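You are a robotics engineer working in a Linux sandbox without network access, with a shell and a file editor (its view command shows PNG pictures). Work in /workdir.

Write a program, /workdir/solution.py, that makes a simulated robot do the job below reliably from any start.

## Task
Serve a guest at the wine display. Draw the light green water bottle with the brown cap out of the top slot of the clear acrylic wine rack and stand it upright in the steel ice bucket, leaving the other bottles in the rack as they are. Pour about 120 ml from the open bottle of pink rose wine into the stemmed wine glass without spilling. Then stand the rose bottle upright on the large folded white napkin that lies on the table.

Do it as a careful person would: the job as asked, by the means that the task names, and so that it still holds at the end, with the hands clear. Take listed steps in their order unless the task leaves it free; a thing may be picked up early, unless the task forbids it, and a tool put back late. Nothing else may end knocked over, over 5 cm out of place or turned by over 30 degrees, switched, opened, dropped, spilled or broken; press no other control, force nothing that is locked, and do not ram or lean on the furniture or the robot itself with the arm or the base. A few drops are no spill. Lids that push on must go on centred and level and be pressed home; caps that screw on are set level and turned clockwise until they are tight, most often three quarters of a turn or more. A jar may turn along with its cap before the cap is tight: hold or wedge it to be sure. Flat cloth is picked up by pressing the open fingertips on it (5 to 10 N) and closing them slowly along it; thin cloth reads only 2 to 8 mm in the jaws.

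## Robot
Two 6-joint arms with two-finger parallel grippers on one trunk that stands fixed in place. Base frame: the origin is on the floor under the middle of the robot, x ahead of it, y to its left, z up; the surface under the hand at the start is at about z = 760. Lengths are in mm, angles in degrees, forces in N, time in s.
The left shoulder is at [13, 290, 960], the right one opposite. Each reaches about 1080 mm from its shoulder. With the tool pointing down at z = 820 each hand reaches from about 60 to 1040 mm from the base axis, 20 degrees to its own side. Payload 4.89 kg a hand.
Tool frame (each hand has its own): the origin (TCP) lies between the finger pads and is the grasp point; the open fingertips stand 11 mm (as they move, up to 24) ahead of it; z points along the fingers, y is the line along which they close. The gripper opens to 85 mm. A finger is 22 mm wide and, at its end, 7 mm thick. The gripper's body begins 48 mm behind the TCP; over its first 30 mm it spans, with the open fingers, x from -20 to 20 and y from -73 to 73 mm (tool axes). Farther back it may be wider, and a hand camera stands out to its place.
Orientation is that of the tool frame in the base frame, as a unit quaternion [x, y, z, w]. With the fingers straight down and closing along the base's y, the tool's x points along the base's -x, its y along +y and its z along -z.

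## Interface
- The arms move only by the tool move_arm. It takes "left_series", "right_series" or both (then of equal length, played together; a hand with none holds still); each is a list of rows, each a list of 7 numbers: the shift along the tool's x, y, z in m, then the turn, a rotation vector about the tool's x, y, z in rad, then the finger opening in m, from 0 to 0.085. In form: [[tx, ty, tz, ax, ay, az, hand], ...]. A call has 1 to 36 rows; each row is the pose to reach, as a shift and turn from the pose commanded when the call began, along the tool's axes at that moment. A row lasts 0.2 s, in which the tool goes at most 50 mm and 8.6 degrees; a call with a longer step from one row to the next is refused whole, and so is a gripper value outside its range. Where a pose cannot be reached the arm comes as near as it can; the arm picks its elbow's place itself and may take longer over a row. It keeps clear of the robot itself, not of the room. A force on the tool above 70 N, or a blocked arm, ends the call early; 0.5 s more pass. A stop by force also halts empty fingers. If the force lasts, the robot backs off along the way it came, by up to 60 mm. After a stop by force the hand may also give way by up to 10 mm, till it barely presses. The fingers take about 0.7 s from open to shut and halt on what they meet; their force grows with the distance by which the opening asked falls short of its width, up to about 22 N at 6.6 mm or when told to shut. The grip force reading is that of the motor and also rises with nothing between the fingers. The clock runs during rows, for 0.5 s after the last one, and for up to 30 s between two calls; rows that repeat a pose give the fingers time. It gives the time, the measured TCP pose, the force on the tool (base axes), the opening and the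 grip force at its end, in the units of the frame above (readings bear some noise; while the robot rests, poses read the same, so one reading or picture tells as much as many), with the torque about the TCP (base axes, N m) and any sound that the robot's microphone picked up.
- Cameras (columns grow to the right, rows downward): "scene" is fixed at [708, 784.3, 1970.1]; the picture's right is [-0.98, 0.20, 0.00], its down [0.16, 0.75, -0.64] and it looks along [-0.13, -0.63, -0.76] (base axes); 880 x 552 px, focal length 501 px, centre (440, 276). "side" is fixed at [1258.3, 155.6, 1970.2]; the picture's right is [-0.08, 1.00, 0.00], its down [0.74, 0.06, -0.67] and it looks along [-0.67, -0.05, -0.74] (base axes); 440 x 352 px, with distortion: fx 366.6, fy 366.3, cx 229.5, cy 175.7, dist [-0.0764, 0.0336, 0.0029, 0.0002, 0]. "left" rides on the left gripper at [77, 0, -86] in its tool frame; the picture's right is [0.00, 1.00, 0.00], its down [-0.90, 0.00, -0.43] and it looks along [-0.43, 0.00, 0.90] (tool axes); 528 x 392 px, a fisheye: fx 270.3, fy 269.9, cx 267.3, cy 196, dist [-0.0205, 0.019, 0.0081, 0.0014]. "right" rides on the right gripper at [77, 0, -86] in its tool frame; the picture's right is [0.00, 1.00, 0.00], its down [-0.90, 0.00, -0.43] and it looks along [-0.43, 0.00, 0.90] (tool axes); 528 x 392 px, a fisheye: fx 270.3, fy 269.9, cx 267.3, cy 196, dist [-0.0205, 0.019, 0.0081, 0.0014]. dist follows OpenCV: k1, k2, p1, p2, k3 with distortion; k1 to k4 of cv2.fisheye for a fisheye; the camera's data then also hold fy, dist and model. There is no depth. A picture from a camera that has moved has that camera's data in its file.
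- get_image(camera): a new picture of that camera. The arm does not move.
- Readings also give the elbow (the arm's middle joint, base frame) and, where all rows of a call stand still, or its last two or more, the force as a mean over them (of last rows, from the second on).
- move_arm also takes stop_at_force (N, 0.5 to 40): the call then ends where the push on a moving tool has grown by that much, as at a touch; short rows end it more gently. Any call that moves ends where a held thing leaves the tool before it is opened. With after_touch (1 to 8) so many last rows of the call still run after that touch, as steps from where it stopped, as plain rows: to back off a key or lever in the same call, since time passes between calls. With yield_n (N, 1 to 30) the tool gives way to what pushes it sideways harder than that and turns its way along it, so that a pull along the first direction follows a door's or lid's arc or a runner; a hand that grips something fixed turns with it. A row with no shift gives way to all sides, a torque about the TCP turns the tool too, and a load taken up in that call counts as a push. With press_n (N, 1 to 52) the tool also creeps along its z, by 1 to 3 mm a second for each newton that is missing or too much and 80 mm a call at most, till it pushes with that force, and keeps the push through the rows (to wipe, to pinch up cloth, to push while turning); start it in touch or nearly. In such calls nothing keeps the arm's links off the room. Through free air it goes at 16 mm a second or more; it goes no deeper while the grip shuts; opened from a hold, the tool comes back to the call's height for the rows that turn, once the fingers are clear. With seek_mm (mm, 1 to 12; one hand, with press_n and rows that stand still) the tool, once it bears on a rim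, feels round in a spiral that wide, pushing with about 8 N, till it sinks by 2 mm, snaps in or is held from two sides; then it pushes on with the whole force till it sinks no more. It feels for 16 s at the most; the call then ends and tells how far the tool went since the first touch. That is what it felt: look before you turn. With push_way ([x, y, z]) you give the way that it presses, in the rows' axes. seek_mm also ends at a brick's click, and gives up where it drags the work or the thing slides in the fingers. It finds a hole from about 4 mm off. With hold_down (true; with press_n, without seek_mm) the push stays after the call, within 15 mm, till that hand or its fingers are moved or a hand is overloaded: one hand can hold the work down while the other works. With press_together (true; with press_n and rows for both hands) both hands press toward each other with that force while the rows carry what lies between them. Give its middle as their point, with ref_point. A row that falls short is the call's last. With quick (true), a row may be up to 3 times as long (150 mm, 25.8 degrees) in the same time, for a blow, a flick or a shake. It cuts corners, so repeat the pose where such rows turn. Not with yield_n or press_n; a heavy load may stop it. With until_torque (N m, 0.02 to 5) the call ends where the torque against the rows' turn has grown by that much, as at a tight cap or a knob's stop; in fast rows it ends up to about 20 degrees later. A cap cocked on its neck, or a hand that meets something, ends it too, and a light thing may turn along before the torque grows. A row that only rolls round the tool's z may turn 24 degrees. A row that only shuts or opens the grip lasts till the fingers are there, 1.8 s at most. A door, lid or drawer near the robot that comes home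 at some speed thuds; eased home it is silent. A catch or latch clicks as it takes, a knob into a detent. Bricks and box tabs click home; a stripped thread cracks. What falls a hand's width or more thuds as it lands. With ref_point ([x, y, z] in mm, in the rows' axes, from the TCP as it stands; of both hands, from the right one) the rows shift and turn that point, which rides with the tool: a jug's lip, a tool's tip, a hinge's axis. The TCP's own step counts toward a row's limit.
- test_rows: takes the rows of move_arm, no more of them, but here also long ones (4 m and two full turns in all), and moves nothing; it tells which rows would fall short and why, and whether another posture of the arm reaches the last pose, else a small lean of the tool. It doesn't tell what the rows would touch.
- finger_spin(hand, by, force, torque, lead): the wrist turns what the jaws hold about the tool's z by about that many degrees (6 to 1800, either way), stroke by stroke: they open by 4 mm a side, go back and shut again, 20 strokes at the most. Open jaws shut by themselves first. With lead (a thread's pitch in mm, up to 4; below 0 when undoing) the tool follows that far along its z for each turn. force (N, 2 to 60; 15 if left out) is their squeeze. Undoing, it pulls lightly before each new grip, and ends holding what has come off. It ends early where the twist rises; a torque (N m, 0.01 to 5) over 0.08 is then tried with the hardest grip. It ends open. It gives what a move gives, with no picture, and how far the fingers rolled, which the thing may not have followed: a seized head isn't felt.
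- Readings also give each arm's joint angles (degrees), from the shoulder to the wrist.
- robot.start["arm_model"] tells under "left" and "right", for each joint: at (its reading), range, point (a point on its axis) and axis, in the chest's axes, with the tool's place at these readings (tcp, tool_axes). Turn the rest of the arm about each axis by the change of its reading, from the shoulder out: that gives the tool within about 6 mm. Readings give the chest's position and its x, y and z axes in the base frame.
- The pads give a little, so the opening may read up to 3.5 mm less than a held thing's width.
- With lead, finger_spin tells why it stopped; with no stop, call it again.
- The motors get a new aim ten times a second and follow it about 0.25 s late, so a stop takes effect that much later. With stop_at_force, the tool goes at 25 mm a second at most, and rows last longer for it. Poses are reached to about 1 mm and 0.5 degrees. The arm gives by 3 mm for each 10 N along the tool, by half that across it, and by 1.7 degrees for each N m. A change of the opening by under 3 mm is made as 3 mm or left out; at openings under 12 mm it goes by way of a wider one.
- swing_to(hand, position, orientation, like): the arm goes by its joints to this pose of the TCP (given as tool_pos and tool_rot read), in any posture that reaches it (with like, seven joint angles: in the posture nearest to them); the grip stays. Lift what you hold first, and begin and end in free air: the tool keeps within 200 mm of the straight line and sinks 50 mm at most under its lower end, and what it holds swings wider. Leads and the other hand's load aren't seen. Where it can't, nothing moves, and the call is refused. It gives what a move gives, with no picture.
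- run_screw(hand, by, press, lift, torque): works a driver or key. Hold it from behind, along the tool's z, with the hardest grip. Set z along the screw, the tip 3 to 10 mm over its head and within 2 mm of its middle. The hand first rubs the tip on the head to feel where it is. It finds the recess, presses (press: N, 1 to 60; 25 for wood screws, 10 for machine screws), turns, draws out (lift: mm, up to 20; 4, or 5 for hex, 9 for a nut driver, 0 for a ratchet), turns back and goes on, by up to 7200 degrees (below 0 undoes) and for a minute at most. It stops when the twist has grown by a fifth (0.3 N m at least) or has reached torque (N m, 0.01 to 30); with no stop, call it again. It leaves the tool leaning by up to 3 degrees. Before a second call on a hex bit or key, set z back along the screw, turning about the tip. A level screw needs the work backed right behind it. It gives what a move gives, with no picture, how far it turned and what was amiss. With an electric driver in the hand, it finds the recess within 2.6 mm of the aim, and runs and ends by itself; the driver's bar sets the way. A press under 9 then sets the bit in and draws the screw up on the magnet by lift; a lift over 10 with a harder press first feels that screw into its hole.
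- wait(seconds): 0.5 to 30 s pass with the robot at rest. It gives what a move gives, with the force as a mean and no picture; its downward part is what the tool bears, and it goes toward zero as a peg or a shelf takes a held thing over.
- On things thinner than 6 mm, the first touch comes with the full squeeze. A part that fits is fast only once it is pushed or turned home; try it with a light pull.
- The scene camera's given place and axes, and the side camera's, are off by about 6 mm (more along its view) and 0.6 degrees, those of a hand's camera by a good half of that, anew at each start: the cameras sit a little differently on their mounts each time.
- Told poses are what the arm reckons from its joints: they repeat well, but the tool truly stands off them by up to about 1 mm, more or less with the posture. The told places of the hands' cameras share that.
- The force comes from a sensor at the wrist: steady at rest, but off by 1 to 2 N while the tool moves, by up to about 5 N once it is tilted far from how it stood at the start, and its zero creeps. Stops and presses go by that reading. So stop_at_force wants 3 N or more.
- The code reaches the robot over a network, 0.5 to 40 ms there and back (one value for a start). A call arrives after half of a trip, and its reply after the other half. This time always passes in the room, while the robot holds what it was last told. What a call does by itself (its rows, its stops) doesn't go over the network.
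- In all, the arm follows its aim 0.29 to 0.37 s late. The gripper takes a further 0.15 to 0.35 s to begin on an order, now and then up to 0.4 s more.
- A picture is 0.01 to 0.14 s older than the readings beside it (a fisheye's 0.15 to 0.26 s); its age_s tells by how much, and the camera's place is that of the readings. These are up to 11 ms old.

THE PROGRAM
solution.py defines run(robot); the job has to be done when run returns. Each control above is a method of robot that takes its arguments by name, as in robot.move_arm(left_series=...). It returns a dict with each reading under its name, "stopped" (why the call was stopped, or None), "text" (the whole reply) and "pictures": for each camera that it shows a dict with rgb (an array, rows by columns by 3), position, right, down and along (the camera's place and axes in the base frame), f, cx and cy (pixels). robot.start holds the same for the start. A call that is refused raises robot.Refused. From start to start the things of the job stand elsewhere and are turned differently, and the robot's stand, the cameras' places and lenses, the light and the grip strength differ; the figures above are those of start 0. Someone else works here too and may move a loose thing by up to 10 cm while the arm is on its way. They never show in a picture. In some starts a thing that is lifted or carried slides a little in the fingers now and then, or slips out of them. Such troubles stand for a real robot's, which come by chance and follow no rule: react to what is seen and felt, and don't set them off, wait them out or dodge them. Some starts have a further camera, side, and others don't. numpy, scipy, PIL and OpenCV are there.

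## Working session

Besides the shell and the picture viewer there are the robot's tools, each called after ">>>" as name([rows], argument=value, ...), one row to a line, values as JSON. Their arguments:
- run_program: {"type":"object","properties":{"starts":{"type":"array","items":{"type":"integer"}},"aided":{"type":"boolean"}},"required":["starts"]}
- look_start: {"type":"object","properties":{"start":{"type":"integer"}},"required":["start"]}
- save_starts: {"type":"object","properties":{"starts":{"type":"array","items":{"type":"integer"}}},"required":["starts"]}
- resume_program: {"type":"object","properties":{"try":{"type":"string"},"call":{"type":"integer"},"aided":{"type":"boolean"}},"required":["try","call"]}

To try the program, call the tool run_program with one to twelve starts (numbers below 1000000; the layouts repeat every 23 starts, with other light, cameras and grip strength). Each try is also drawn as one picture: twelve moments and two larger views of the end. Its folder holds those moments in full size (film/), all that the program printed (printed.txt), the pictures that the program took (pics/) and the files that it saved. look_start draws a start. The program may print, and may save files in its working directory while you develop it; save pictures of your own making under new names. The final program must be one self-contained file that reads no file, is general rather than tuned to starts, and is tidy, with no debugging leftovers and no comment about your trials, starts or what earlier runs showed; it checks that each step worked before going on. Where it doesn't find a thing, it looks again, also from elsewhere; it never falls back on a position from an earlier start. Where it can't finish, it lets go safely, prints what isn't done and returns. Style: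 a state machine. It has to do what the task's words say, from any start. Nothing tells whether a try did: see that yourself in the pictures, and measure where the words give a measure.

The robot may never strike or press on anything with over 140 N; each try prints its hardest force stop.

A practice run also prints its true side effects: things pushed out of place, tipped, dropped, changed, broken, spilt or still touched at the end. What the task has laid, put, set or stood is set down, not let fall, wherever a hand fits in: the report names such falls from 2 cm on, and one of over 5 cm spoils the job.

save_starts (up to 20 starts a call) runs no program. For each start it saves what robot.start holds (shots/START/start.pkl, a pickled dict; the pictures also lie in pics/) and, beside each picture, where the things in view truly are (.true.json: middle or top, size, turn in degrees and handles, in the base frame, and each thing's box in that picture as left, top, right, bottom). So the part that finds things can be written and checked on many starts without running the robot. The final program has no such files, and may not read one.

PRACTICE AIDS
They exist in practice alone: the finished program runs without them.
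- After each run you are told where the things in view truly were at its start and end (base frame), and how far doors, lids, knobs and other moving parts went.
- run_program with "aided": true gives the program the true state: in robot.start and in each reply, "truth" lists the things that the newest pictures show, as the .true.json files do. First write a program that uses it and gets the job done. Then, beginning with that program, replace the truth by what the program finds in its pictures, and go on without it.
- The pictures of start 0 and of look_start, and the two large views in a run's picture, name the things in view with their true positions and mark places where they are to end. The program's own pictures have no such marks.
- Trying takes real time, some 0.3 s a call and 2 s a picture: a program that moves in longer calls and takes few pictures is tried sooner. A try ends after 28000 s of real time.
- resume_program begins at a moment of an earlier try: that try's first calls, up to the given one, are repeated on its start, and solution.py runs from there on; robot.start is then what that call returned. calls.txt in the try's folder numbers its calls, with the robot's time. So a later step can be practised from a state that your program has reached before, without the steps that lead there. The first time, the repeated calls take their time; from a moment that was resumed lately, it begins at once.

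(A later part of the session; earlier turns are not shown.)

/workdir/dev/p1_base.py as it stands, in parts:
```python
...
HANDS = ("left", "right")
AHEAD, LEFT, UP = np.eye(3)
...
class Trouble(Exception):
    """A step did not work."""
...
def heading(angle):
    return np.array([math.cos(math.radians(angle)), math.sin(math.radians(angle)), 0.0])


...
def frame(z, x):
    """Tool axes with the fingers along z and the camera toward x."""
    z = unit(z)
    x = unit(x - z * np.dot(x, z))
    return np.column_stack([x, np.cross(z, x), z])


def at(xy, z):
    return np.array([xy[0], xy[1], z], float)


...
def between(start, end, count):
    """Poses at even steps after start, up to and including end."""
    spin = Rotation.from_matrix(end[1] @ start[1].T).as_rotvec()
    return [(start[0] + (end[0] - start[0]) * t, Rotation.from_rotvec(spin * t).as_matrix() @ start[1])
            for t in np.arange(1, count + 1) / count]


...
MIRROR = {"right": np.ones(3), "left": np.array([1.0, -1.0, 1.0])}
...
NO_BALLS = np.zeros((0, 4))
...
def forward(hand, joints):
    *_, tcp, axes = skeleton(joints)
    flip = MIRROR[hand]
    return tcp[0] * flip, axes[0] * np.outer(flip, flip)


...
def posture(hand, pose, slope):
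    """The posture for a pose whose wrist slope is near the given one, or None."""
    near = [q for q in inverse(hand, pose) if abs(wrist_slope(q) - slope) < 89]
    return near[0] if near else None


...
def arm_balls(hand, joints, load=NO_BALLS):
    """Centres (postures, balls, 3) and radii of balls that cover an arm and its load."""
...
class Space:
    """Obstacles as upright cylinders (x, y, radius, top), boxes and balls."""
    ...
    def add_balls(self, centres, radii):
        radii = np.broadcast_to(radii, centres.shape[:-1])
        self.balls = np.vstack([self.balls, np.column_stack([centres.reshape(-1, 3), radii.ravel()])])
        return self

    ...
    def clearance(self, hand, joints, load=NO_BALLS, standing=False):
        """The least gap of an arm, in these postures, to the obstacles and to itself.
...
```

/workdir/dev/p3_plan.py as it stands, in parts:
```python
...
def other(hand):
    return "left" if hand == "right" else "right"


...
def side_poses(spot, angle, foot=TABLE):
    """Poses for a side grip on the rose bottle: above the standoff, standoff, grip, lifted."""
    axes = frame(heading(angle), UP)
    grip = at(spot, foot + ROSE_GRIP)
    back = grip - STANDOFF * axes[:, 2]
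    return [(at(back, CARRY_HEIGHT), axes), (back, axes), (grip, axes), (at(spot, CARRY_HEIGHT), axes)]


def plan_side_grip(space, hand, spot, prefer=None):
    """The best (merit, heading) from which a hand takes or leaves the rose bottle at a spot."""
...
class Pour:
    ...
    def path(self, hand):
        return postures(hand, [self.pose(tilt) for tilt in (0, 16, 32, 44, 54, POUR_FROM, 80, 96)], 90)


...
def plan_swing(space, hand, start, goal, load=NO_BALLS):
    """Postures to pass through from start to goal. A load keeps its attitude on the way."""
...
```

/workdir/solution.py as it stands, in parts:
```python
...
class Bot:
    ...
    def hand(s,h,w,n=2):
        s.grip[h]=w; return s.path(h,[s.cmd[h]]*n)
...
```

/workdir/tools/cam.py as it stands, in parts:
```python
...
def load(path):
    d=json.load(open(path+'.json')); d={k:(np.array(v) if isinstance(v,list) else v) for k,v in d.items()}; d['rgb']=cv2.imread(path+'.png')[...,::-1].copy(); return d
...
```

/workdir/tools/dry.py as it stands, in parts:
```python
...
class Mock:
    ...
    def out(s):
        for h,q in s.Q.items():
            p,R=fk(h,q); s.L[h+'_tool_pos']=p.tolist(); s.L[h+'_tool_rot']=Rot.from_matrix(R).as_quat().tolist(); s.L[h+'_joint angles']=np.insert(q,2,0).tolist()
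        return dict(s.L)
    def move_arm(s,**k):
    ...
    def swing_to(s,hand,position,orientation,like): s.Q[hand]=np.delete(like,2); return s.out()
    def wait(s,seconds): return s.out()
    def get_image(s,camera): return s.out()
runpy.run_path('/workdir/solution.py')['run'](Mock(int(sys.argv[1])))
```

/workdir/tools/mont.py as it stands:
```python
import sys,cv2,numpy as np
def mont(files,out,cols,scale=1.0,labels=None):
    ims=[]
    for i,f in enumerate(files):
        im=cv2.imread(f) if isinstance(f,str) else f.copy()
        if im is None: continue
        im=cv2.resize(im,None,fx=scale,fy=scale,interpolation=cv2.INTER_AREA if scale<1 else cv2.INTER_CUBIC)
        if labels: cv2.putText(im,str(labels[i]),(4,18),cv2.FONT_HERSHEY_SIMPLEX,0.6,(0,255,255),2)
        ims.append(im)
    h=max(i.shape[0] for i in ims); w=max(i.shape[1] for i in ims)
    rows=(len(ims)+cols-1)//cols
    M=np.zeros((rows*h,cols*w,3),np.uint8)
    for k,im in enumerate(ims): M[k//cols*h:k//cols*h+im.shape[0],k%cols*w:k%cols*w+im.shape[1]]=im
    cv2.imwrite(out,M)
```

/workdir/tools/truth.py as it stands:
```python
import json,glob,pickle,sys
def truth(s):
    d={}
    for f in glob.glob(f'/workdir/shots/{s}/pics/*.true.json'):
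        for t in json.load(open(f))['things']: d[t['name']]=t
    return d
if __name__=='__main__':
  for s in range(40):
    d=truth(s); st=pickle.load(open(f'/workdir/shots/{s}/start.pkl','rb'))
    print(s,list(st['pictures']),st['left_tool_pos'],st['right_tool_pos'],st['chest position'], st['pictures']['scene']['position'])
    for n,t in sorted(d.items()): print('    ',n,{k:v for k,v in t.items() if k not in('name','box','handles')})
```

View /workdir/v/a.png

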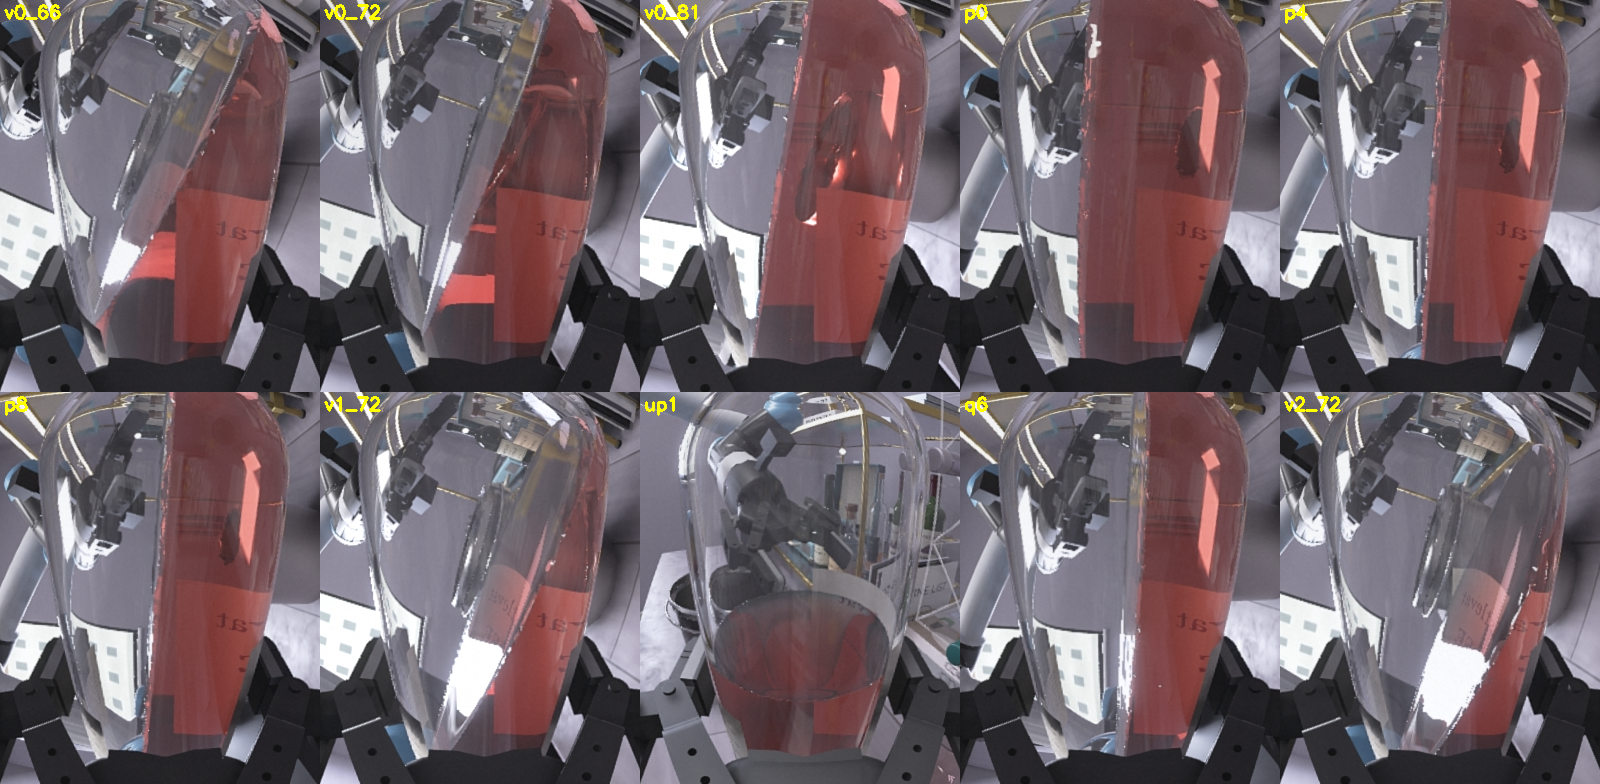

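```bash
cd /workdir; cat > dev/p4_rig.py <<'E'


# ---------------------------------------------------------------- the robot

OPEN, SHUT = 85.0, 0.0
SWING_PIECE = 60.0          # longer swings are split, so that they keep to the planned way


class Rig:
    """The robot's controls in the base frame, with the poses last commanded."""

    def __init__(self, robot):
        self.robot = robot
        self.reading = robot.start
        self.aim = {hand: self.pose(hand) for hand in HANDS}
        self.opening = {hand: OPEN for hand in HANDS}
        self.load = {hand: NO_BALLS for hand in HANDS}
        self.camera_shift = {hand: np.zeros(3) for hand in HANDS}

    def pose(self, hand):
        return (np.array(self.reading[hand + "_tool_pos"], float),
                Rotation.from_quat(self.reading[hand + "_tool_rot"]).as_matrix())

    def joints(self, hand):
        return np.delete(np.array(self.reading[hand + "_joint angles"], float), 2)

    def width(self, hand):
        return self.reading[hand + "_gripper_width"]

    def wait(self, seconds):
        self.reading = self.robot.wait(seconds=seconds)

    def feel(self, hand, seconds=0.5):
        """The mean force and torque on a resting hand."""
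        self.wait(seconds)
        return np.array(self.reading[hand + "_force"]), np.array(self.reading[hand + "_wrist_torque"])

    def look(self, hand):
        picture = self.robot.get_image(camera=hand)["pictures"][hand]
        return View(picture, self.pose(hand), self.camera_shift[hand])

    def follow(self, hand, poses, **options):
        """Runs through poses, one row each. Returns why the arm stopped early, or None."""
        for first in range(0, len(poses), 36):
            place, axes = self.aim[hand]
            sag = self.pose(hand)[0] - place
            part = poses[first:first + 36]
            rows = [[*(axes.T @ (p - place) / 1000).tolist(), *Rotation.from_matrix(axes.T @ r).as_rotvec().tolist(),
                     self.opening[hand] / 1000] for p, r in part]
            self.reading = self.robot.move_arm(**{hand + "_series": rows}, **options)
            self.aim[hand] = part[-1]
            if self.reading["stopped"]:
                self.aim[hand] = (self.pose(hand)[0] - sag, part[-1][1])
                return self.reading["stopped"]
            if np.linalg.norm(self.pose(hand)[0] - part[-1][0]) > 12:
                self.aim[hand] = self.pose(hand)
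                return "fell short"
        return None

    def slide(self, hand, place, axes=None, step=30.0, **options):
        """A straight move. Returns why the arm stopped early, or None."""
        start = self.aim[hand]
        end = (np.asarray(place, float), start[1] if axes is None else axes)
        angle = math.degrees(Rotation.from_matrix(end[1] @ start[1].T).magnitude())
        count = max(1, math.ceil(np.linalg.norm(end[0] - start[0]) / step), math.ceil(angle / 7))
        return self.follow(hand, between(start, end, count), **options)

    def move(self, hand, place, axes=None, step=30.0):
        """A straight move that has to arrive."""
        stopped = self.slide(hand, place, axes, step)
        if stopped:
            raise Trouble(f"the {hand} arm was stopped: {stopped}")

    def grip(self, hand, opening):
        self.opening[hand] = opening
        self.follow(hand, [self.aim[hand]] * 2)

    def swing(self, hand, goal):
        """A move by the joints, straight in joint space."""
        start = self.joints(hand)
        pieces = math.ceil(np.abs(goal - start).max() / SWING_PIECE)
        for piece in range(1, pieces + 1):
            joints = start + (goal - start) * piece / pieces
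            if piece < pieces and abs(joints[4]) < 6:
                joints[4] = math.copysign(6, joints[4])
            place, axes = forward(hand, joints)
            self.reading = self.robot.swing_to(hand=hand, position=place.tolist(), like=np.insert(joints, 2, 0).tolist(),
                                               orientation=Rotation.from_matrix(axes).as_quat().tolist())
            self.aim[hand] = (place, axes)
            if self.reading["stopped"] or np.linalg.norm(self.pose(hand)[0] - place) > 15:
                self.aim[hand] = self.pose(hand)
                raise Trouble(f"the {hand} arm did not finish a swing: {self.reading['stopped']}")

    def balls(self, hand):
        return arm_balls(hand, self.joints(hand), self.load[hand])

    def travel(self, space, hand, goal):
        """Swings to a posture round the obstacles."""
        if goal is None:
            raise Trouble(f"the {hand} arm cannot reach its goal")
        for joints in plan_swing(space, hand, self.joints(hand), goal, self.load[hand]):
            self.swing(hand, joints)
E
cat > dev/d1.py <<'E'

import pickle,time
np.set_printoptions(precision=1,suppress=True,linewidth=200)
DOWN = frame(-UP, -AHEAD)
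def run(robot):
    t0=time.time()
    rig=Rig(robot); T={}; shots={}
    def note(r):
        for t in r.get('truth') or []:
            c=t.get('centre') or t.get('top'); n=t['name']
            if n in ('mineral water bottle','rose wine bottle','wine bucket','wine glass','folded napkin','tumbler','dip dish'):
                if n in T and np.abs(np.subtract(T[n],c)).max()>3: print('MOVED',n,T[n],c,rig.reading['clock'])
                T[n]=np.array(c)
    note(robot.start)
    def pic(h,name):
        r=robot.get_image(camera=h); note(r); shots[name]=(r['pictures'][h],rig.pose(h),dict(T)); pickle.dump(shots,open('shots.pkl','wb'))
    def space(h,rose=True):
        s=Space(); w=T['mineral water bottle']; cx,cy=w[0]-143,w[1]
        s.boxes+=[((cx-14,cy-200,0),(2000,cy+200,1335)),((cx-8,cy+195,0),(2000,2000,1620))]
        s.cylinders+=[(*T['wine bucket'][:2],86,950),(w[0]-266,w[1]-407,42,852),(*T['wine glass'][:2],41,965)]
        if rose: s.cylinders+=[(*T['rose wine bottle'][:2],38,985),(*T['rose wine bottle'][:2],16,1057)]
        return s.add_balls(*rig.balls(other(h)))
    def go(h,p,R,slope): rig.travel(space(h),h,posture(h,(np.array(p,float),R),slope))
    for h in HANDS: go(h,np.array([400,-160,1420])*MIRROR[h],DOWN,0)
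    for h in HANDS: pic(h,'survey_'+h)
    go('right',[380,-450,1400],DOWN,0); pic('right','park_right')
    g=T['wine glass']
    go('left',[min(g[0]-10,T['mineral water bottle'][0]-280),g[1]+60,1200],DOWN,0); pic('left','glass_a')
    go('left',[480,-50,1202],frame(AHEAD,UP),90); pic('left','rack_a')
    w=T['mineral water bottle']; R=frame(AHEAD,-LEFT)
    rig.move('left',[w[0]-143-110,w[1],1202],R); pic('left','rack_b')
    rig.move('left',[w[0]-143-45,w[1],1202],R); pic('left','rack_c')
    rig.move('left',[w[0]-143-150,w[1],1260],R)
    go('left',[400,250,1420],DOWN,0)
    r=T['rose wine bottle']
    for h in ('right','left'):
        s=space(h,False); s.balls=Space().balls; gp=plan_side_grip(s,h,r)
        if gp: break
    print(h,gp)
    if h=='right':
        above,back,grip,_=side_poses(r,gp[1])
        go(h,*above,90); pic('left','watch_a')
        rig.move(h,at(back[0],1100)); pic(h,'rose_a')
        rig.move(h,at(back[0],1000)); pic(h,'rose_b')
        r=T['rose wine bottle']; above,back,grip,_=side_poses(r,gp[1])
        rig.move(h,back[0]); pic(h,'rose_c')
        rig.move(h,grip[0]); pic(h,'rose_d')
        rig.move(h,back[0]); rig.move(h,above[0])
        go(h,[450,-100,1250],frame(heading(60),UP),90)
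        for a in (75,90,105,120): rig.move(h,[450,-100,1250],frame(heading(a),UP)); print(a,rig.joints(h))
        for x in (400,350,300): rig.move(h,[x,-100,1250],frame(heading(90),UP)); print(x,rig.joints(h))
        rig.move(h,[400,-44,1250],frame(heading(90),UP)); print(rig.joints(h))
        rig.move(h,[400,-44,1150],frame(heading(90),UP)); print(rig.joints(h))
    print('wall',time.time()-t0)
E
cat dev/p1_base.py dev/p3_plan.py dev/p4_rig.py dev/d1.py > solution.py
python3 - <<'E'
s=open('/workdir/tools/dry.py').read()
s=s.replace("def get_image(s,camera): return s.out()","def get_image(s,camera): return s.out()").replace("runpy.run_path('/workdir/solution.py')['run'](Mock(int(sys.argv[1])))","import os; os.makedirs('/tmp/dry',exist_ok=True); os.chdir('/tmp/dry')\nfor n in sys.argv[1:]: print('--',n); runpy.run_path('/workdir/solution.py')['run'](Mock(int(n)))")
open('/workdir/tools/dry.py','w').write(s)
E
python3 tools/dry.py 0 1 2 3 4 5 6 7 8 9 10 11 2>&1 | grep -v '^[0-9]* *\[' | tr '\n' ' '
```

```text
-- 0 right (18.000000000000114, 65) wall 0.24136686325073242 -- 1 right (18.0, 130) wall 0.24057865142822266 -- 2 right (23.0, 45) JUMP [ -2.6 -11.1 105.1   4.    2.6  -0. ] [ -0.  -18.2 117.4  68.4  -0.   59.2] JUMP [ -0.  -18.2 117.4  68.4  -0.   59.2] [ -0.   -6.5 104.9   8.4  -0.    0. ] wall 0.19684743881225586 -- 3 right (18.000000000000114, 125) wall 0.26009559631347656 -- 4 right (18.000000000000114, 45) wall 0.2023179531097412 -- 5 right (18.0, 140) wall 0.269695520401001 -- 6 left (np.float64(4.602482888115522), -105) wall 0.2785334587097168 -- 7 right (18.0, 155) wall 0.2006852626800537 -- 8 right (18.0, 150) wall 0.2517707347869873 -- 9 right (18.0, 60) wall 0.21574091911315918 -- 10 right (18.0, 135) wall 0.2422194480895996 -- 11 right (18.000000000000114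, -140) wall 0.17676401138305664 
```

>>> run_program(starts=[0,1,2,3,4,5,7,8,9,11], aided=true)

```text
start 0: the program ran to its end; ended at 56 s after 46 calls; force stops 0; side effects: none; picture: runs/008_start0/film.png
truly, at the start (base frame, mm): mineral water bottle middle [846.0, -3.0, 1203.0], turned 90.0 degrees; wine bucket top [404.0, 431.0, 764.0], turned 124.0 degrees; rose wine bottle middle [287.0, 174.0, 908.0], turned -5.0 degrees; wine glass middle [527.0, -45.0, 862.0], turned 146.0 degrees; folded napkin middle [340.0, -276.0, 763.0], turned 82.0 degrees
truly, at the end (base frame, mm): mineral water bottle middle [846.0, -3.0, 1203.0], turned 90.0 degrees; wine bucket top [404.0, 431.0, 764.0], turned 124.0 degrees; rose wine bottle middle [287.0, 174.0, 908.0], turned -5.0 degrees; wine glass middle [527.0, -45.0, 862.0], turned 146.0 degrees; folded napkin middle [340.0, -276.0, 763.0], turned 82.0 degrees; screw cap middle [712.0, -3.0, 1202.0], turned 90.0 degrees; screw cap middle [703.0, 73.0, 1127.0], turned 90.0 degrees; foil capsule middle [734.0, -3.0, 1051.0], turned 90.0 degrees; foil capsule middle [719.0, -80.0, 979.0], turned 90.0 degrees; screw cap middle [721.0, -3.0, 900.0], turned 90.0 degrees; bottle opener middle [800.0, 325.0, 1247.0], turned -15.0 degrees
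truly, parts that move: ice bucket handle turns from 93 (shut) to -93 (open) degrees: 93 at the start, 93 to 93 on the way, 93 at the end
right (18.000000000000114, 65)
75 [ -8.7 -10.6 104.5   2.3  -6.5  -1.9]
90 [-8.4 -2.4 97.4  5.4  8.2  0.5]
105 [-6.1  6.9 87.9  4.5 21.2 -0.4]
120 [-2.7 15.2 77.5  3.2 32.5  0.3]
400 [ -9.7  -9.4 103.6   4.9   9.9   0.6]
350 [-11.4 -16.9 109.3   2.9  11.4   0.4]
300 [-14.2 -24.9 114.2  -0.3  14.1   0.3]
[  0.   -7.8 102.4   9.1   0.3   4.3]
[  0.   -3.3 113.4  18.3   0.1  -1.9]
wall 38.245221853256226

start 1: the program ran to its end; ended at 53 s after 44 calls; force stops 0; side effects: none; picture: runs/008_start1/film.png
truly, at the start (base frame, mm): mineral water bottle middle [846.0, 47.0, 1203.0], turned 90.0 degrees; wine bucket top [504.0, 252.0, 764.0], turned -84.0 degrees; rose wine bottle middle [418.0, 19.0, 908.0], turned 107.0 degrees; wine glass middle [574.0, 58.0, 862.0], turned -25.0 degrees; folded napkin middle [372.0, -360.0, 763.0], turned 155.0 degrees
truly, at the end (base frame, mm): mineral water bottle middle [846.0, 47.0, 1203.0], turned 90.0 degrees; wine bucket top [504.0, 252.0, 764.0], turned -84.0 degrees; rose wine bottle middle [418.0, 19.0, 908.0], turned 107.0 degrees; wine glass middle [574.0, 58.0, 862.0], turned -25.0 degrees; folded napkin middle [372.0, -360.0, 763.0], turned 155.0 degrees; screw cap middle [712.0, 47.0, 1202.0], turned 90.0 degrees; screw cap middle [703.0, 123.0, 1127.0], turned 90.0 degrees; foil capsule middle [734.0, 47.0, 1051.0], turned 90.0 degrees; foil capsule middle [719.0, -30.0, 979.0], turned 90.0 degrees; ice bucket handle middle [445.0, 247.0, 927.0], turned to 93.0 degrees (shut 93.0, open -93.0); screw cap middle [721.0, 47.0, 900.0], turned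 90.0 degrees; ice bucket middle [504.0, 252.0, 855.0], turned -84.0 degrees; bottle opener middle [800.0, 375.0, 1247.0], turned -15.0 degrees; dip dish middle [570.0, -210.0, 780.0], turned -90.0 degrees
truly, parts that move: ice bucket handle turns from 93 (shut) to -93 (open) degrees: 93 at the start, 93 to 93 on the way, 93 at the end
right (18.0, 130)
75 [ -8.6 -11.3 105.5   5.7  -6.3   1.6]
90 [-8.4 -2.3 97.3  6.1  8.5  1.1]
105 [-6.1  6.7 87.9  4.9 21.1  0.1]
120 [-2.6 15.6 77.2  3.  32.7  0.1]
400 [ -9.7  -9.5 103.8   4.8   9.6   0.7]
350 [-11.4 -16.9 109.4   2.9  11.3   0.6]
300 [-14.1 -25.  114.2  -0.4  13.9   0.6]
[  0.   -7.6 102.3   8.4   0.2   3.9]
[ -0.1  -3.1 113.2  16.9   0.1  -3.2]
wall 44.951547145843506

start 2: the program crashed; ended at 30 s after 24 calls; force stops 0; side effects: none; picture: runs/008_start2/film.png
truly, at the start (base frame, mm): mineral water bottle middle [796.0, -3.0, 1203.0], turned 90.0 degrees; wine bucket top [433.0, 176.0, 764.0], turned 81.0 degrees; rose wine bottle middle [227.0, 72.0, 908.0], turned 90.0 degrees; wine glass middle [512.0, -57.0, 862.0], turned -25.0 degrees; folded napkin middle [322.0, -143.0, 763.0], turned -28.0 degrees; screw cap middle [662.0, -3.0, 1202.0], turned 90.0 degrees
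truly, at the end (base frame, mm): mineral water bottle middle [796.0, -3.0, 1203.0], turned 90.0 degrees; rose wine bottle middle [227.0, 72.0, 908.0], turned 90.0 degrees; wine glass middle [512.0, -57.0, 862.0], turned -25.0 degrees; folded napkin middle [322.0, -143.0, 763.0], turned -28.0 degrees; screw cap middle [662.0, -3.0, 1202.0], turned 90.0 degrees; bottle opener middle [750.0, 325.0, 1247.0], turned -15.0 degrees; screw cap middle [653.0, 73.0, 1127.0], turned 90.0 degrees
truly, parts that move: ice bucket handle turns from 93 (shut) to -93 (open) degrees: 93 at the start, 93 to 93 on the way, 93 at the end
right (23.0, 45)
Traceback (most recent call last):
  File "solution.py", line 512, in run
    go(h,*above,90); pic('left','watch_a')
    ~~^^^^^^^^^^^^^
  File "solution.py", line 493, in go
    def go(h,p,R,slope): rig.travel(space(h),h,posture(h,(np.array(p,float),R),slope))
                         ~~~~~~~~~~^^^^^^^^^^^^^^^^^^^^^^^^^^^^^^^^^^^^^^^^^^^^^^^^^^^
  File "solution.py", line 470, in travel
    self.swing(hand, joints)
    ~~~~~~~~~~^^^^^^^^^^^^^^
  File "solution.py", line 455, in swing
    self.reading = self.robot.swing_to(hand=hand, position=place.tolist(), like=np.insert(joints, 2, 0).tolist(),
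                   ~~~~~~~~~~~~~~~~~~~^^^^^^^^^^^^^^^^^^^^^^^^^^^^^^^^^^^^^^^^^^^^^^^^^^^^^^^^^^^^^^^^^^^^^^^^^^^
Refused: it found no way there; nothing moved

start 3: the program ran to its end; ended at 54 s after 44 calls; force stops 0; side effects: none; picture: runs/008_start3/film.png
truly, at the start (base frame, mm): mineral water bottle middle [846.0, -3.0, 1203.0], turned 90.0 degrees; wine bucket top [475.0, 161.0, 764.0], turned -79.0 degrees; rose wine bottle middle [308.0, -38.0, 908.0], turned 171.0 degrees; wine glass middle [517.0, -18.0, 862.0], turned -122.0 degrees; folded napkin middle [382.0, -295.0, 763.0], turned -65.0 degrees
truly, at the end (base frame, mm): mineral water bottle middle [846.0, -3.0, 1203.0], turned 90.0 degrees; wine bucket top [475.0, 161.0, 764.0], turned -79.0 degrees; rose wine bottle middle [308.0, -38.0, 908.0], turned 171.0 degrees; wine glass middle [517.0, -18.0, 862.0], turned -122.0 degrees; folded napkin middle [382.0, -295.0, 763.0], turned -65.0 degrees; ice bucket handle middle [417.0, 151.0, 927.0], turned to 93.0 degrees (shut 93.0, open -93.0); screw cap middle [712.0, -3.0, 1202.0], turned 90.0 degrees; screw cap middle [703.0, 74.0, 1127.0], turned 90.0 degrees; foil capsule middle [734.0, -3.0, 1051.0], turned 90.0 degrees; foil capsule middle [719.0, -79.0, 979.0], turned 90.0 degrees; ice bucket middle [475.0, 161.0, 855.0], turned -79.0 degrees; screw cap middle [721.0, -3.0, 900.0], turned 90.0 degrees; bottle opener middle [800.0, 325.0, 1247.0], turned -15.0 degrees
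truly, parts that move: ice bucket handle turns from 93 (shut) to -93 (open) degrees: 93 at the start, 93 to 93 on the way, 93 at the end
right (18.000000000000114, 125)
75 [ -8.6 -10.8 104.8   3.   -6.6  -0.9]
90 [-8.4 -2.6 97.5  6.5  8.4  1.5]
105 [-6.2  6.8 88.   4.6 21.1 -0.2]
120 [-2.7 15.3 77.4  3.1 32.5  0.3]
400 [ -9.6  -9.3 103.6   4.7   9.8   0.4]
350 [-11.5 -16.8 109.3   2.4  11.4  -0.1]
300 [-14.  -24.8 114.2  -0.7  13.9  -0.1]
[  0.   -7.1 101.8   6.2   0.3   1.5]
[ -0.2  -2.5 112.7  14.9   0.3  -5.3]
wall 47.78501009941101

start 4: the program ran to its end; ended at 57 s after 46 calls; force stops 0; side effects: none; picture: runs/008_start4/film.png
truly, at the start (base frame, mm): mineral water bottle middle [846.0, -53.0, 1203.0], turned 90.0 degrees; wine bucket top [430.0, 239.0, 764.0], turned 25.0 degrees; rose wine bottle middle [483.0, 42.0, 908.0], turned 54.0 degrees; wine glass middle [624.0, -104.0, 862.0], turned 153.0 degrees; folded napkin middle [355.0, -189.0, 763.0], turned -155.0 degrees; screw cap middle [712.0, -53.0, 1202.0], turned 90.0 degrees; foil capsule middle [719.0, -129.0, 979.0], turned 90.0 degrees; foil capsule middle [734.0, -53.0, 1051.0], turned 90.0 degrees; screw cap middle [703.0, 24.0, 1127.0], turned 90.0 degrees; cocktail napkin middle [901.0, -131.0, 1321.0], its own corners [[848.0, -81.0, 1319.0], [847.0, -83.0, 1320.0], [848.0, -84.0, 1320.0], [850.0, -82.0, 1321.0]], 26% lying open; marble board middle [901.0, -73.0, 1312.0], turned -88.0 degrees
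truly, at the end (base frame, mm): mineral water bottle middle [846.0, -53.0, 1203.0], turned 90.0 degrees; wine bucket top [430.0, 239.0, 764.0], turned 25.0 degrees; rose wine bottle middle [483.0, 42.0, 908.0], turned 54.0 degrees; wine glass middle [624.0, -104.0, 862.0], turned 153.0 degrees; folded napkin middle [355.0, -189.0, 763.0], turned -155.0 degrees; screw cap middle [703.0, 24.0, 1127.0], turned 90.0 degrees; screw cap middle [712.0, -53.0, 1202.0], turned 90.0 degrees; ice bucket handle middle [454.0, 185.0, 927.0], turned to 93.0 degrees (shut 93.0, open -93.0); foil capsule middle [734.0, -53.0, 1051.0], turned 90.0 degrees; foil capsule middle [719.0, -129.0, 979.0], turned 90.0 degrees; screw cap middle [721.0, -53.0, 900.0], turned 90.0 degrees; ice bucket middle [430.0, 239.0, 855.0], turned 25.0 degrees; bottle opener middle [800.0, 275.0, 1247.0], turned -15.0 degrees
truly, parts that move: ice bucket handle turns from 93 (shut) to -93 (open) degrees: 93 at the start, 93 to 93 on the way, 93 at the end
right (18.000000000000114, 45)
75 [ -8.7 -10.7 104.7   3.4  -6.2  -0.7]
90 [-8.4 -2.6 97.6  6.3  8.3  1.1]
105 [-6.2  6.6 88.1  4.6 21.  -0.3]
120 [-2.7 15.6 77.2  2.8 32.7  0. ]
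400 [ -9.7  -9.  103.5   3.5   9.8  -1. ]
350 [-11.4 -16.6 109.2   2.   11.5  -0.8]
300 [-14.1 -24.6 114.2  -0.9  14.1  -0.6]
[  0.1  -7.  101.7   5.8   0.    1.1]
[ -0.1  -2.5 112.7  14.6   0.   -5.7]
wall 43.86200737953186

start 5: the program ran to its end; ended at 57 s after 45 calls; force stops 0; side effects: none; picture: runs/008_start5/film.png
truly, at the start (base frame, mm): mineral water bottle middle [846.0, -103.0, 1203.0], turned 90.0 degrees; wine bucket top [327.0, 293.0, 764.0], turned -28.0 degrees; rose wine bottle middle [361.0, -121.0, 908.0], turned -111.0 degrees; wine glass middle [658.0, 8.0, 862.0], turned -177.0 degrees; folded napkin middle [371.0, -325.0, 763.0], turned -16.0 degrees; bottle opener middle [800.0, 225.0, 1247.0], turned -15.0 degrees; wooden block sign middle [780.0, 430.0, 1265.0], turned -86.0 degrees; bottle stopper middle [780.0, 385.0, 1073.0], turned -80.0 degrees; bottle stopper middle [785.0, 265.0, 1009.0], turned -102.0 degrees; ice bucket handle middle [298.0, 241.0, 927.0], turned to 93.0 degrees (shut 93.0, open -93.0); screw cap middle [703.0, -27.0, 1127.0], turned 90.0 degrees; ice bucket middle [327.0, 293.0, 855.0], turned -28.0 degrees; screw cap middle [712.0, -103.0, 1202.0], turned 90.0 degrees; whisky bottle middle [780.0, 385.0, 943.0], turned -80.0 degrees; stemless wine glass middle [790.0, 620.0, 1289.0], turned -80.0 degrees
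truly, at the end (base frame, mm): mineral water bottle middle [846.0, -103.0, 1203.0], turned 90.0 degrees; wine bucket top [327.0, 293.0, 764.0], turned -28.0 degrees; rose wine bottle middle [361.0, -121.0, 908.0], turned -111.0 degrees; wine glass middle [658.0, 8.0, 862.0], turned -177.0 degrees; folded napkin middle [371.0, -325.0, 763.0], turned -16.0 degrees; screw cap middle [703.0, -27.0, 1127.0], turned 90.0 degrees; screw cap middle [712.0, -103.0, 1202.0], turned 90.0 degrees; foil capsule middle [734.0, -103.0, 1051.0], turned 90.0 degrees; ice bucket handle middle [298.0, 241.0, 927.0], turned to 93.0 degrees (shut 93.0, open -93.0); foil capsule middle [719.0, -180.0, 979.0], turned 90.0 degrees; screw cap middle [721.0, -103.0, 900.0], turned 90.0 degrees; bottle opener middle [800.0, 225.0, 1247.0], turned -15.0 degrees; wooden block sign middle [780.0, 430.0, 1265.0], turned -86.0 degrees
truly, parts that move: ice bucket handle turns from 93 (shut) to -93 (open) degrees: 93 at the start, 93 to 93 on the way, 93 at the end
right (18.0, 140)
75 [ -8.6 -11.2 105.3   5.4  -6.2   1.2]
90 [-8.5 -2.4 97.5  6.   8.4  0.8]
105 [-6.2  6.9 87.9  4.3 21.2 -0.3]
120 [-2.8 15.4 77.4  2.9 32.5  0.2]
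400 [ -9.6  -8.9 103.5   2.9   9.6  -1.7]
350 [-11.4 -16.6 109.3   1.5  11.3  -1.2]
300 [-14.  -24.7 114.3  -1.3  13.9  -1. ]
[  0.   -6.1 100.8   1.5   0.   -3.4]
[ -0.2  -1.4 111.7  10.5   0.3  -9.9]
wall 36.98235869407654

start 7: the program ran to its end; ended at 56 s after 45 calls; force stops 0; side effects: none; picture: runs/008_start7/film.png
truly, at the start (base frame, mm): mineral water bottle middle [846.0, -53.0, 1203.0], turned 90.0 degrees; wine bucket top [358.0, 285.0, 764.0], turned 90.0 degrees; rose wine bottle middle [280.0, -21.0, 908.0], turned 29.0 degrees; wine glass middle [576.0, -31.0, 862.0], turned -164.0 degrees; folded napkin middle [366.0, -261.0, 763.0], turned 47.0 degrees
truly, at the end (base frame, mm): mineral water bottle middle [846.0, -53.0, 1203.0], turned 90.0 degrees; wine bucket top [358.0, 285.0, 764.0], turned 90.0 degrees; rose wine bottle middle [280.0, -21.0, 908.0], turned 29.0 degrees; wine glass middle [576.0, -31.0, 862.0], turned -164.0 degrees; folded napkin middle [366.0, -261.0, 763.0], turned 47.0 degrees; screw cap middle [703.0, 23.0, 1127.0], turned 90.0 degrees; screw cap middle [712.0, -53.0, 1202.0], turned 90.0 degrees; foil capsule middle [734.0, -53.0, 1051.0], turned 90.0 degrees; foil capsule middle [719.0, -130.0, 979.0], turned 90.0 degrees; ice bucket handle middle [417.0, 284.0, 927.0], turned to 93.0 degrees (shut 93.0, open -93.0); screw cap middle [721.0, -53.0, 900.0], turned 90.0 degrees; bottle opener middle [800.0, 275.0, 1247.0], turned -15.0 degrees
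truly, parts that move: ice bucket handle turns from 93 (shut) to -93 (open) degrees: 93 at the start, 93 to 93 on the way, 93 at the end
right (18.0, 155)
75 [ -8.6 -10.9 104.9   4.   -6.4   0.1]
90 [-8.5 -2.5 97.5  5.5  8.2  0.6]
105 [-6.1  6.9 88.   4.5 21.1 -0.5]
120 [-2.8 15.3 77.5  3.1 32.5  0.1]
400 [ -9.8  -8.9 103.5   2.8   9.7  -1.8]
350 [-11.6 -16.5 109.3   1.4  11.5  -1.4]
300 [-14.  -24.5 114.2  -1.4  13.8  -1.1]
[  0.1  -5.8 100.7   1.    0.   -4. ]
[ -0.1  -1.2 111.7  10.    0.2 -10.5]
wall 44.888570070266724

start 8: the program ran to its end; ended at 55 s after 45 calls; force stops 0; side effects: none; picture: runs/008_start8/film.png
truly, at the start (base frame, mm): mineral water bottle middle [846.0, -3.0, 1203.0], turned 90.0 degrees; wine bucket top [441.0, 357.0, 764.0], turned -101.0 degrees; rose wine bottle middle [298.0, 65.0, 908.0], turned -168.0 degrees; wine glass middle [620.0, 8.0, 862.0], turned -6.0 degrees; folded napkin middle [341.0, -408.0, 763.0], turned 138.0 degrees
truly, at the end (base frame, mm): mineral water bottle middle [846.0, -3.0, 1203.0], turned 90.0 degrees; wine bucket top [441.0, 357.0, 764.0], turned -101.0 degrees; rose wine bottle middle [298.0, 65.0, 908.0], turned -168.0 degrees; wine glass middle [620.0, 8.0, 862.0], turned -6.0 degrees; folded napkin middle [341.0, -408.0, 763.0], turned 138.0 degrees; screw cap middle [712.0, -3.0, 1202.0], turned 90.0 degrees; screw cap middle [703.0, 73.0, 1127.0], turned 90.0 degrees; foil capsule middle [734.0, -3.0, 1051.0], turned 90.0 degrees; foil capsule middle [719.0, -80.0, 979.0], turned 90.0 degrees; screw cap middle [721.0, -3.0, 900.0], turned 90.0 degrees; bottle opener middle [800.0, 325.0, 1247.0], turned -15.0 degrees
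truly, parts that move: ice bucket handle turns from 93 (shut) to -93 (open) degrees: 93 at the start, 93 to 93 on the way, 93 at the end
right (18.0, 150)
75 [ -8.6 -10.6 104.6   2.9  -6.3  -1.3]
90 [-8.4 -2.4 97.4  6.1  8.5  1.3]
105 [-6.1  6.8 88.   4.6 21.1 -0.1]
120 [-2.6 15.6 77.2  2.7 32.8 -0.3]
400 [ -9.7  -9.4 103.7   4.4   9.6   0. ]
350 [-11.4 -17.  109.4   2.7  11.2   0.2]
300 [-14.1 -25.  114.3  -0.4  13.9   0.2]
[  0.1  -7.6 102.2   8.2   0.    3.4]
[  0.   -3.  113.   16.3   0.   -4. ]
wall 48.87221908569336

start 9: the program ran to its end; ended at 57 s after 46 calls; force stops 0; side effects: none; picture: runs/008_start9/film.png
truly, at the start (base frame, mm): mineral water bottle middle [846.0, -3.0, 1203.0], turned 90.0 degrees; wine bucket top [424.0, 317.0, 764.0], turned -54.0 degrees; rose wine bottle middle [562.0, -21.0, 908.0], turned 105.0 degrees; wine glass middle [517.0, 94.0, 862.0], turned 95.0 degrees; folded napkin middle [321.0, -219.0, 763.0], turned 48.0 degrees; screw cap middle [712.0, -3.0, 1202.0], turned 90.0 degrees; foil capsule middle [719.0, -79.0, 979.0], turned 90.0 degrees; foil capsule middle [734.0, -3.0, 1051.0], turned 90.0 degrees; screw cap middle [703.0, 74.0, 1127.0], turned 90.0 degrees; cocktail napkin middle [901.0, -81.0, 1321.0], its own corners [[848.0, -31.0, 1319.0], [847.0, -33.0, 1320.0], [848.0, -34.0, 1320.0], [850.0, -32.0, 1321.0]], 26% lying open
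truly, at the end (base frame, mm): mineral water bottle middle [846.0, -3.0, 1203.0], turned 90.0 degrees; wine bucket top [424.0, 317.0, 764.0], turned -54.0 degrees; rose wine bottle middle [562.0, -21.0, 908.0], turned 105.0 degrees; wine glass middle [517.0, 94.0, 862.0], turned 95.0 degrees; folded napkin middle [321.0, -219.0, 763.0], turned 48.0 degrees; screw cap middle [712.0, -3.0, 1202.0], turned 90.0 degrees; screw cap middle [703.0, 74.0, 1127.0], turned 90.0 degrees; foil capsule middle [734.0, -3.0, 1051.0], turned 90.0 degrees; foil capsule middle [719.0, -79.0, 979.0], turned 90.0 degrees; ice bucket handle middle [376.0, 283.0, 927.0], turned to 93.0 degrees (shut 93.0, open -93.0); screw cap middle [721.0, -3.0, 900.0], turned 90.0 degrees; bottle opener middle [800.0, 325.0, 1247.0], turned -15.0 degrees
truly, parts that move: ice bucket handle turns from 93 (shut) to -93 (open) degrees: 93 at the start, 93 to 93 on the way, 93 at the end
right (18.0, 60)
75 [ -8.7 -11.1 105.3   5.3  -6.2   1.2]
90 [-8.4 -2.6 97.6  6.   8.2  1.1]
105 [-6.2  6.8 87.9  4.6 21.1  0. ]
120 [-2.6 15.6 77.2  2.9 32.7  0.2]
400 [ -9.6  -8.9 103.4   3.2   9.7  -1.3]
350 [-11.5 -16.5 109.2   1.5  11.5  -1.2]
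300 [-14.  -24.6 114.2  -1.3  14.   -0.9]
[  0.   -6.3 101.1   2.6   0.1  -2.2]
[  0.   -1.7 112.   11.5   0.1  -8.8]
wall 48.78541588783264

start 11: the program ran to its end; ended at 59 s after 48 calls; force stops 0; side effects: none; picture: runs/008_start11/film.png
truly, at the start (base frame, mm): mineral water bottle middle [846.0, -203.0, 1203.0], turned 90.0 degrees; wine bucket top [328.0, 260.0, 764.0], turned 77.0 degrees; rose wine bottle middle [312.0, -128.0, 908.0], turned -62.0 degrees; wine glass middle [648.0, -174.0, 862.0], turned -7.0 degrees; folded napkin middle [388.0, -470.0, 763.0], turned -62.0 degrees; wooden block sign middle [780.0, 330.0, 1265.0], turned -86.0 degrees; bottle stopper middle [780.0, 285.0, 1073.0], turned -80.0 degrees; bottle opener middle [800.0, 125.0, 1247.0], turned -15.0 degrees; ice bucket handle middle [385.0, 245.0, 927.0], turned to 93.0 degrees (shut 93.0, open -93.0); bottle stopper middle [785.0, 165.0, 1009.0], turned -102.0 degrees; stemless wine glass middle [790.0, 520.0, 1289.0], turned -80.0 degrees; whisky bottle middle [780.0, 285.0, 943.0], turned -80.0 degrees; ice bucket middle [328.0, 260.0, 855.0], turned 77.0 degrees
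truly, at the end (base frame, mm): mineral water bottle middle [846.0, -203.0, 1203.0], turned 90.0 degrees; wine bucket top [328.0, 260.0, 764.0], turned 77.0 degrees; rose wine bottle middle [312.0, -128.0, 908.0], turned -62.0 degrees; wine glass middle [648.0, -174.0, 862.0], turned -7.0 degrees; folded napkin middle [388.0, -470.0, 763.0], turned -62.0 degrees; screw cap middle [712.0, -203.0, 1202.0], turned 90.0 degrees; ice bucket handle middle [385.0, 245.0, 927.0], turned to 93.0 degrees (shut 93.0, open -93.0); foil capsule middle [734.0, -203.0, 1051.0], turned 90.0 degrees; wooden block sign middle [780.0, 330.0, 1265.0], turned -86.0 degrees; foil capsule middle [719.0, -280.0, 979.0], turned 90.0 degrees; bottle opener middle [800.0, 125.0, 1247.0], turned -15.0 degrees; ice bucket middle [328.0, 260.0, 855.0], turned 77.0 degrees
truly, parts that move: ice bucket handle turns from 93 (shut) to -93 (open) degrees: 93 at the start, 93 to 93 on the way, 93 at the end
right (18.000000000000114, -140)
75 [ -8.6 -10.9 104.9   4.3  -6.3   0.4]
90 [-8.4 -2.5 97.4  6.4  8.3  1.4]
105 [-6.2  6.6 88.1  4.6 20.9  0.1]
120 [-2.7 15.3 77.5  3.3 32.6  0.6]
400 [ -9.7  -9.3 103.6   4.    9.6  -0.5]
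350 [-11.5 -16.9 109.3   2.4  11.4  -0.2]
300 [-14.  -24.8 114.2  -0.6  13.9  -0.2]
[  0.1  -7.1 101.8   6.2   0.1   1.4]
[ -0.1  -2.6 112.8  15.    0.1  -5.5]
wall 48.17112684249878
```

```bash
cd /workdir; for d in $(ls -d runs/* | tail -10); do echo $d $(grep -E 'MOVED|wall|Trouble|Refused' $d/printed.txt); done; cat $(ls -d runs/* | tail -1)/printed.txt; ls -l --time-style=full-iso runs/*/film.png | awk '{print $7,$9}' | tail -11
```

```text
runs/008_start0 wall 38.245221853256226
runs/008_start1 wall 44.951547145843506
runs/008_start11 wall 48.17112684249878
runs/008_start2 raise Refused(got["refused"]) Refused: it found no way there; nothing moved
runs/008_start3 wall 47.78501009941101
runs/008_start4 wall 43.86200737953186
runs/008_start5 wall 36.98235869407654
runs/008_start7 wall 44.888570070266724
runs/008_start8 wall 48.87221908569336
runs/008_start9 wall 48.78541588783264
right (18.0, 60)
75 [ -8.7 -11.1 105.3   5.3  -6.2   1.2]
90 [-8.4 -2.6 97.6  6.   8.2  1.1]
105 [-6.2  6.8 87.9  4.6 21.1  0. ]
120 [-2.6 15.6 77.2  2.9 32.7  0.2]
400 [ -9.6  -8.9 103.4   3.2   9.7  -1.3]
350 [-11.5 -16.5 109.2   1.5  11.5  -1.2]
300 [-14.  -24.6 114.2  -1.3  14.   -0.9]
[  0.   -6.3 101.1   2.6   0.1  -2.2]
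[  0.   -1.7 112.   11.5   0.1  -8.8]
wall 48.78541588783264
00:00:00.000000000 runs/007_start15/film.png
00:00:00.000000000 runs/008_start0/film.png
00:00:00.000000000 runs/008_start1/film.png
00:00:00.000000000 runs/008_start11/film.png
00:00:00.000000000 runs/008_start2/film.png
00:00:00.000000000 runs/008_start3/film.png
00:00:00.000000000 runs/008_start4/film.png
00:00:00.000000000 runs/008_start5/film.png
00:00:00.000000000 runs/008_start7/film.png
00:00:00.000000000 runs/008_start8/film.png
00:00:00.000000000 runs/008_start9/film.png
```

```bash
cd /workdir; tail -4 runs/008_start2/calls.txt; cat > /tmp/t.py <<'E'
exec(open('/workdir/dev/p1_base.py').read()); exec(open('/workdir/dev/p3_plan.py').read())
np.set_printoptions(precision=0,suppress=True,linewidth=200)
a=posture('right',(np.array([380,-450,1400.]),frame(-UP,-AHEAD)),0); b=posture('right',side_poses([227,72],45)[0],90)
s=Space().add_balls(*arm_balls('left',posture('left',(np.array([400,250,1420.]),frame(-UP,-AHEAD)),0)))
for t in np.linspace(0,1,10):
    q=a+(b-a)*t; print(q,forward('right',q)[0],round(s.clearance('right',q)))
E
python3 /tmp/t.py; python3 - <<'E'
import sys,glob,pickle,cv2; sys.path.insert(0,'tools')
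from mont import mont
ims=[];L=[]
for s in (1,5,11):
    S=pickle.load(open(f'runs/008_start{s}/shots.pkl','rb'))
    for n in ('survey_left','glass_a','rack_a','rose_b'): ims.append(S[n][0]['rgb'][...,::-1].copy()); L.append(f'{s} {n}')
mont(ims,'v/a.png',4,0.9,L)
E
```

```text
20 24.1 s swing_to
21 26.0 s swing_to
22 28.0 s swing_to
23 30.0 s swing_to
[-30. -13.  60.  47.  90. -30.] [ 380. -450. 1400.] 80
[-19. -14.  66.  42.  67. -27.] [ 389. -291. 1376.] 79
[ -7. -14.  72.  38.  44. -23.] [ 360. -149. 1389.] 79
[  4. -15.  78.  33.  21. -20.] [ 317.  -43. 1422.] 79
[ 15. -16.  84.  28.  -2. -17.] [ 280.   29. 1455.] 79
[ 26. -17.  90.  24. -25. -13.] [ 258.   73. 1465.] 79
[ 38. -17.  96.  19. -48. -10.] [ 245.   98. 1443.] 78
[ 49. -18. 103.  14. -71.  -7.] [ 231.  102. 1386.] 78
[ 60. -19. 109.  10. -93.  -3.] [ 210.   81. 1307.] 78
[  71.  -20.  115.    5. -116.    0.] [ 183.   28. 1225.] 70
```

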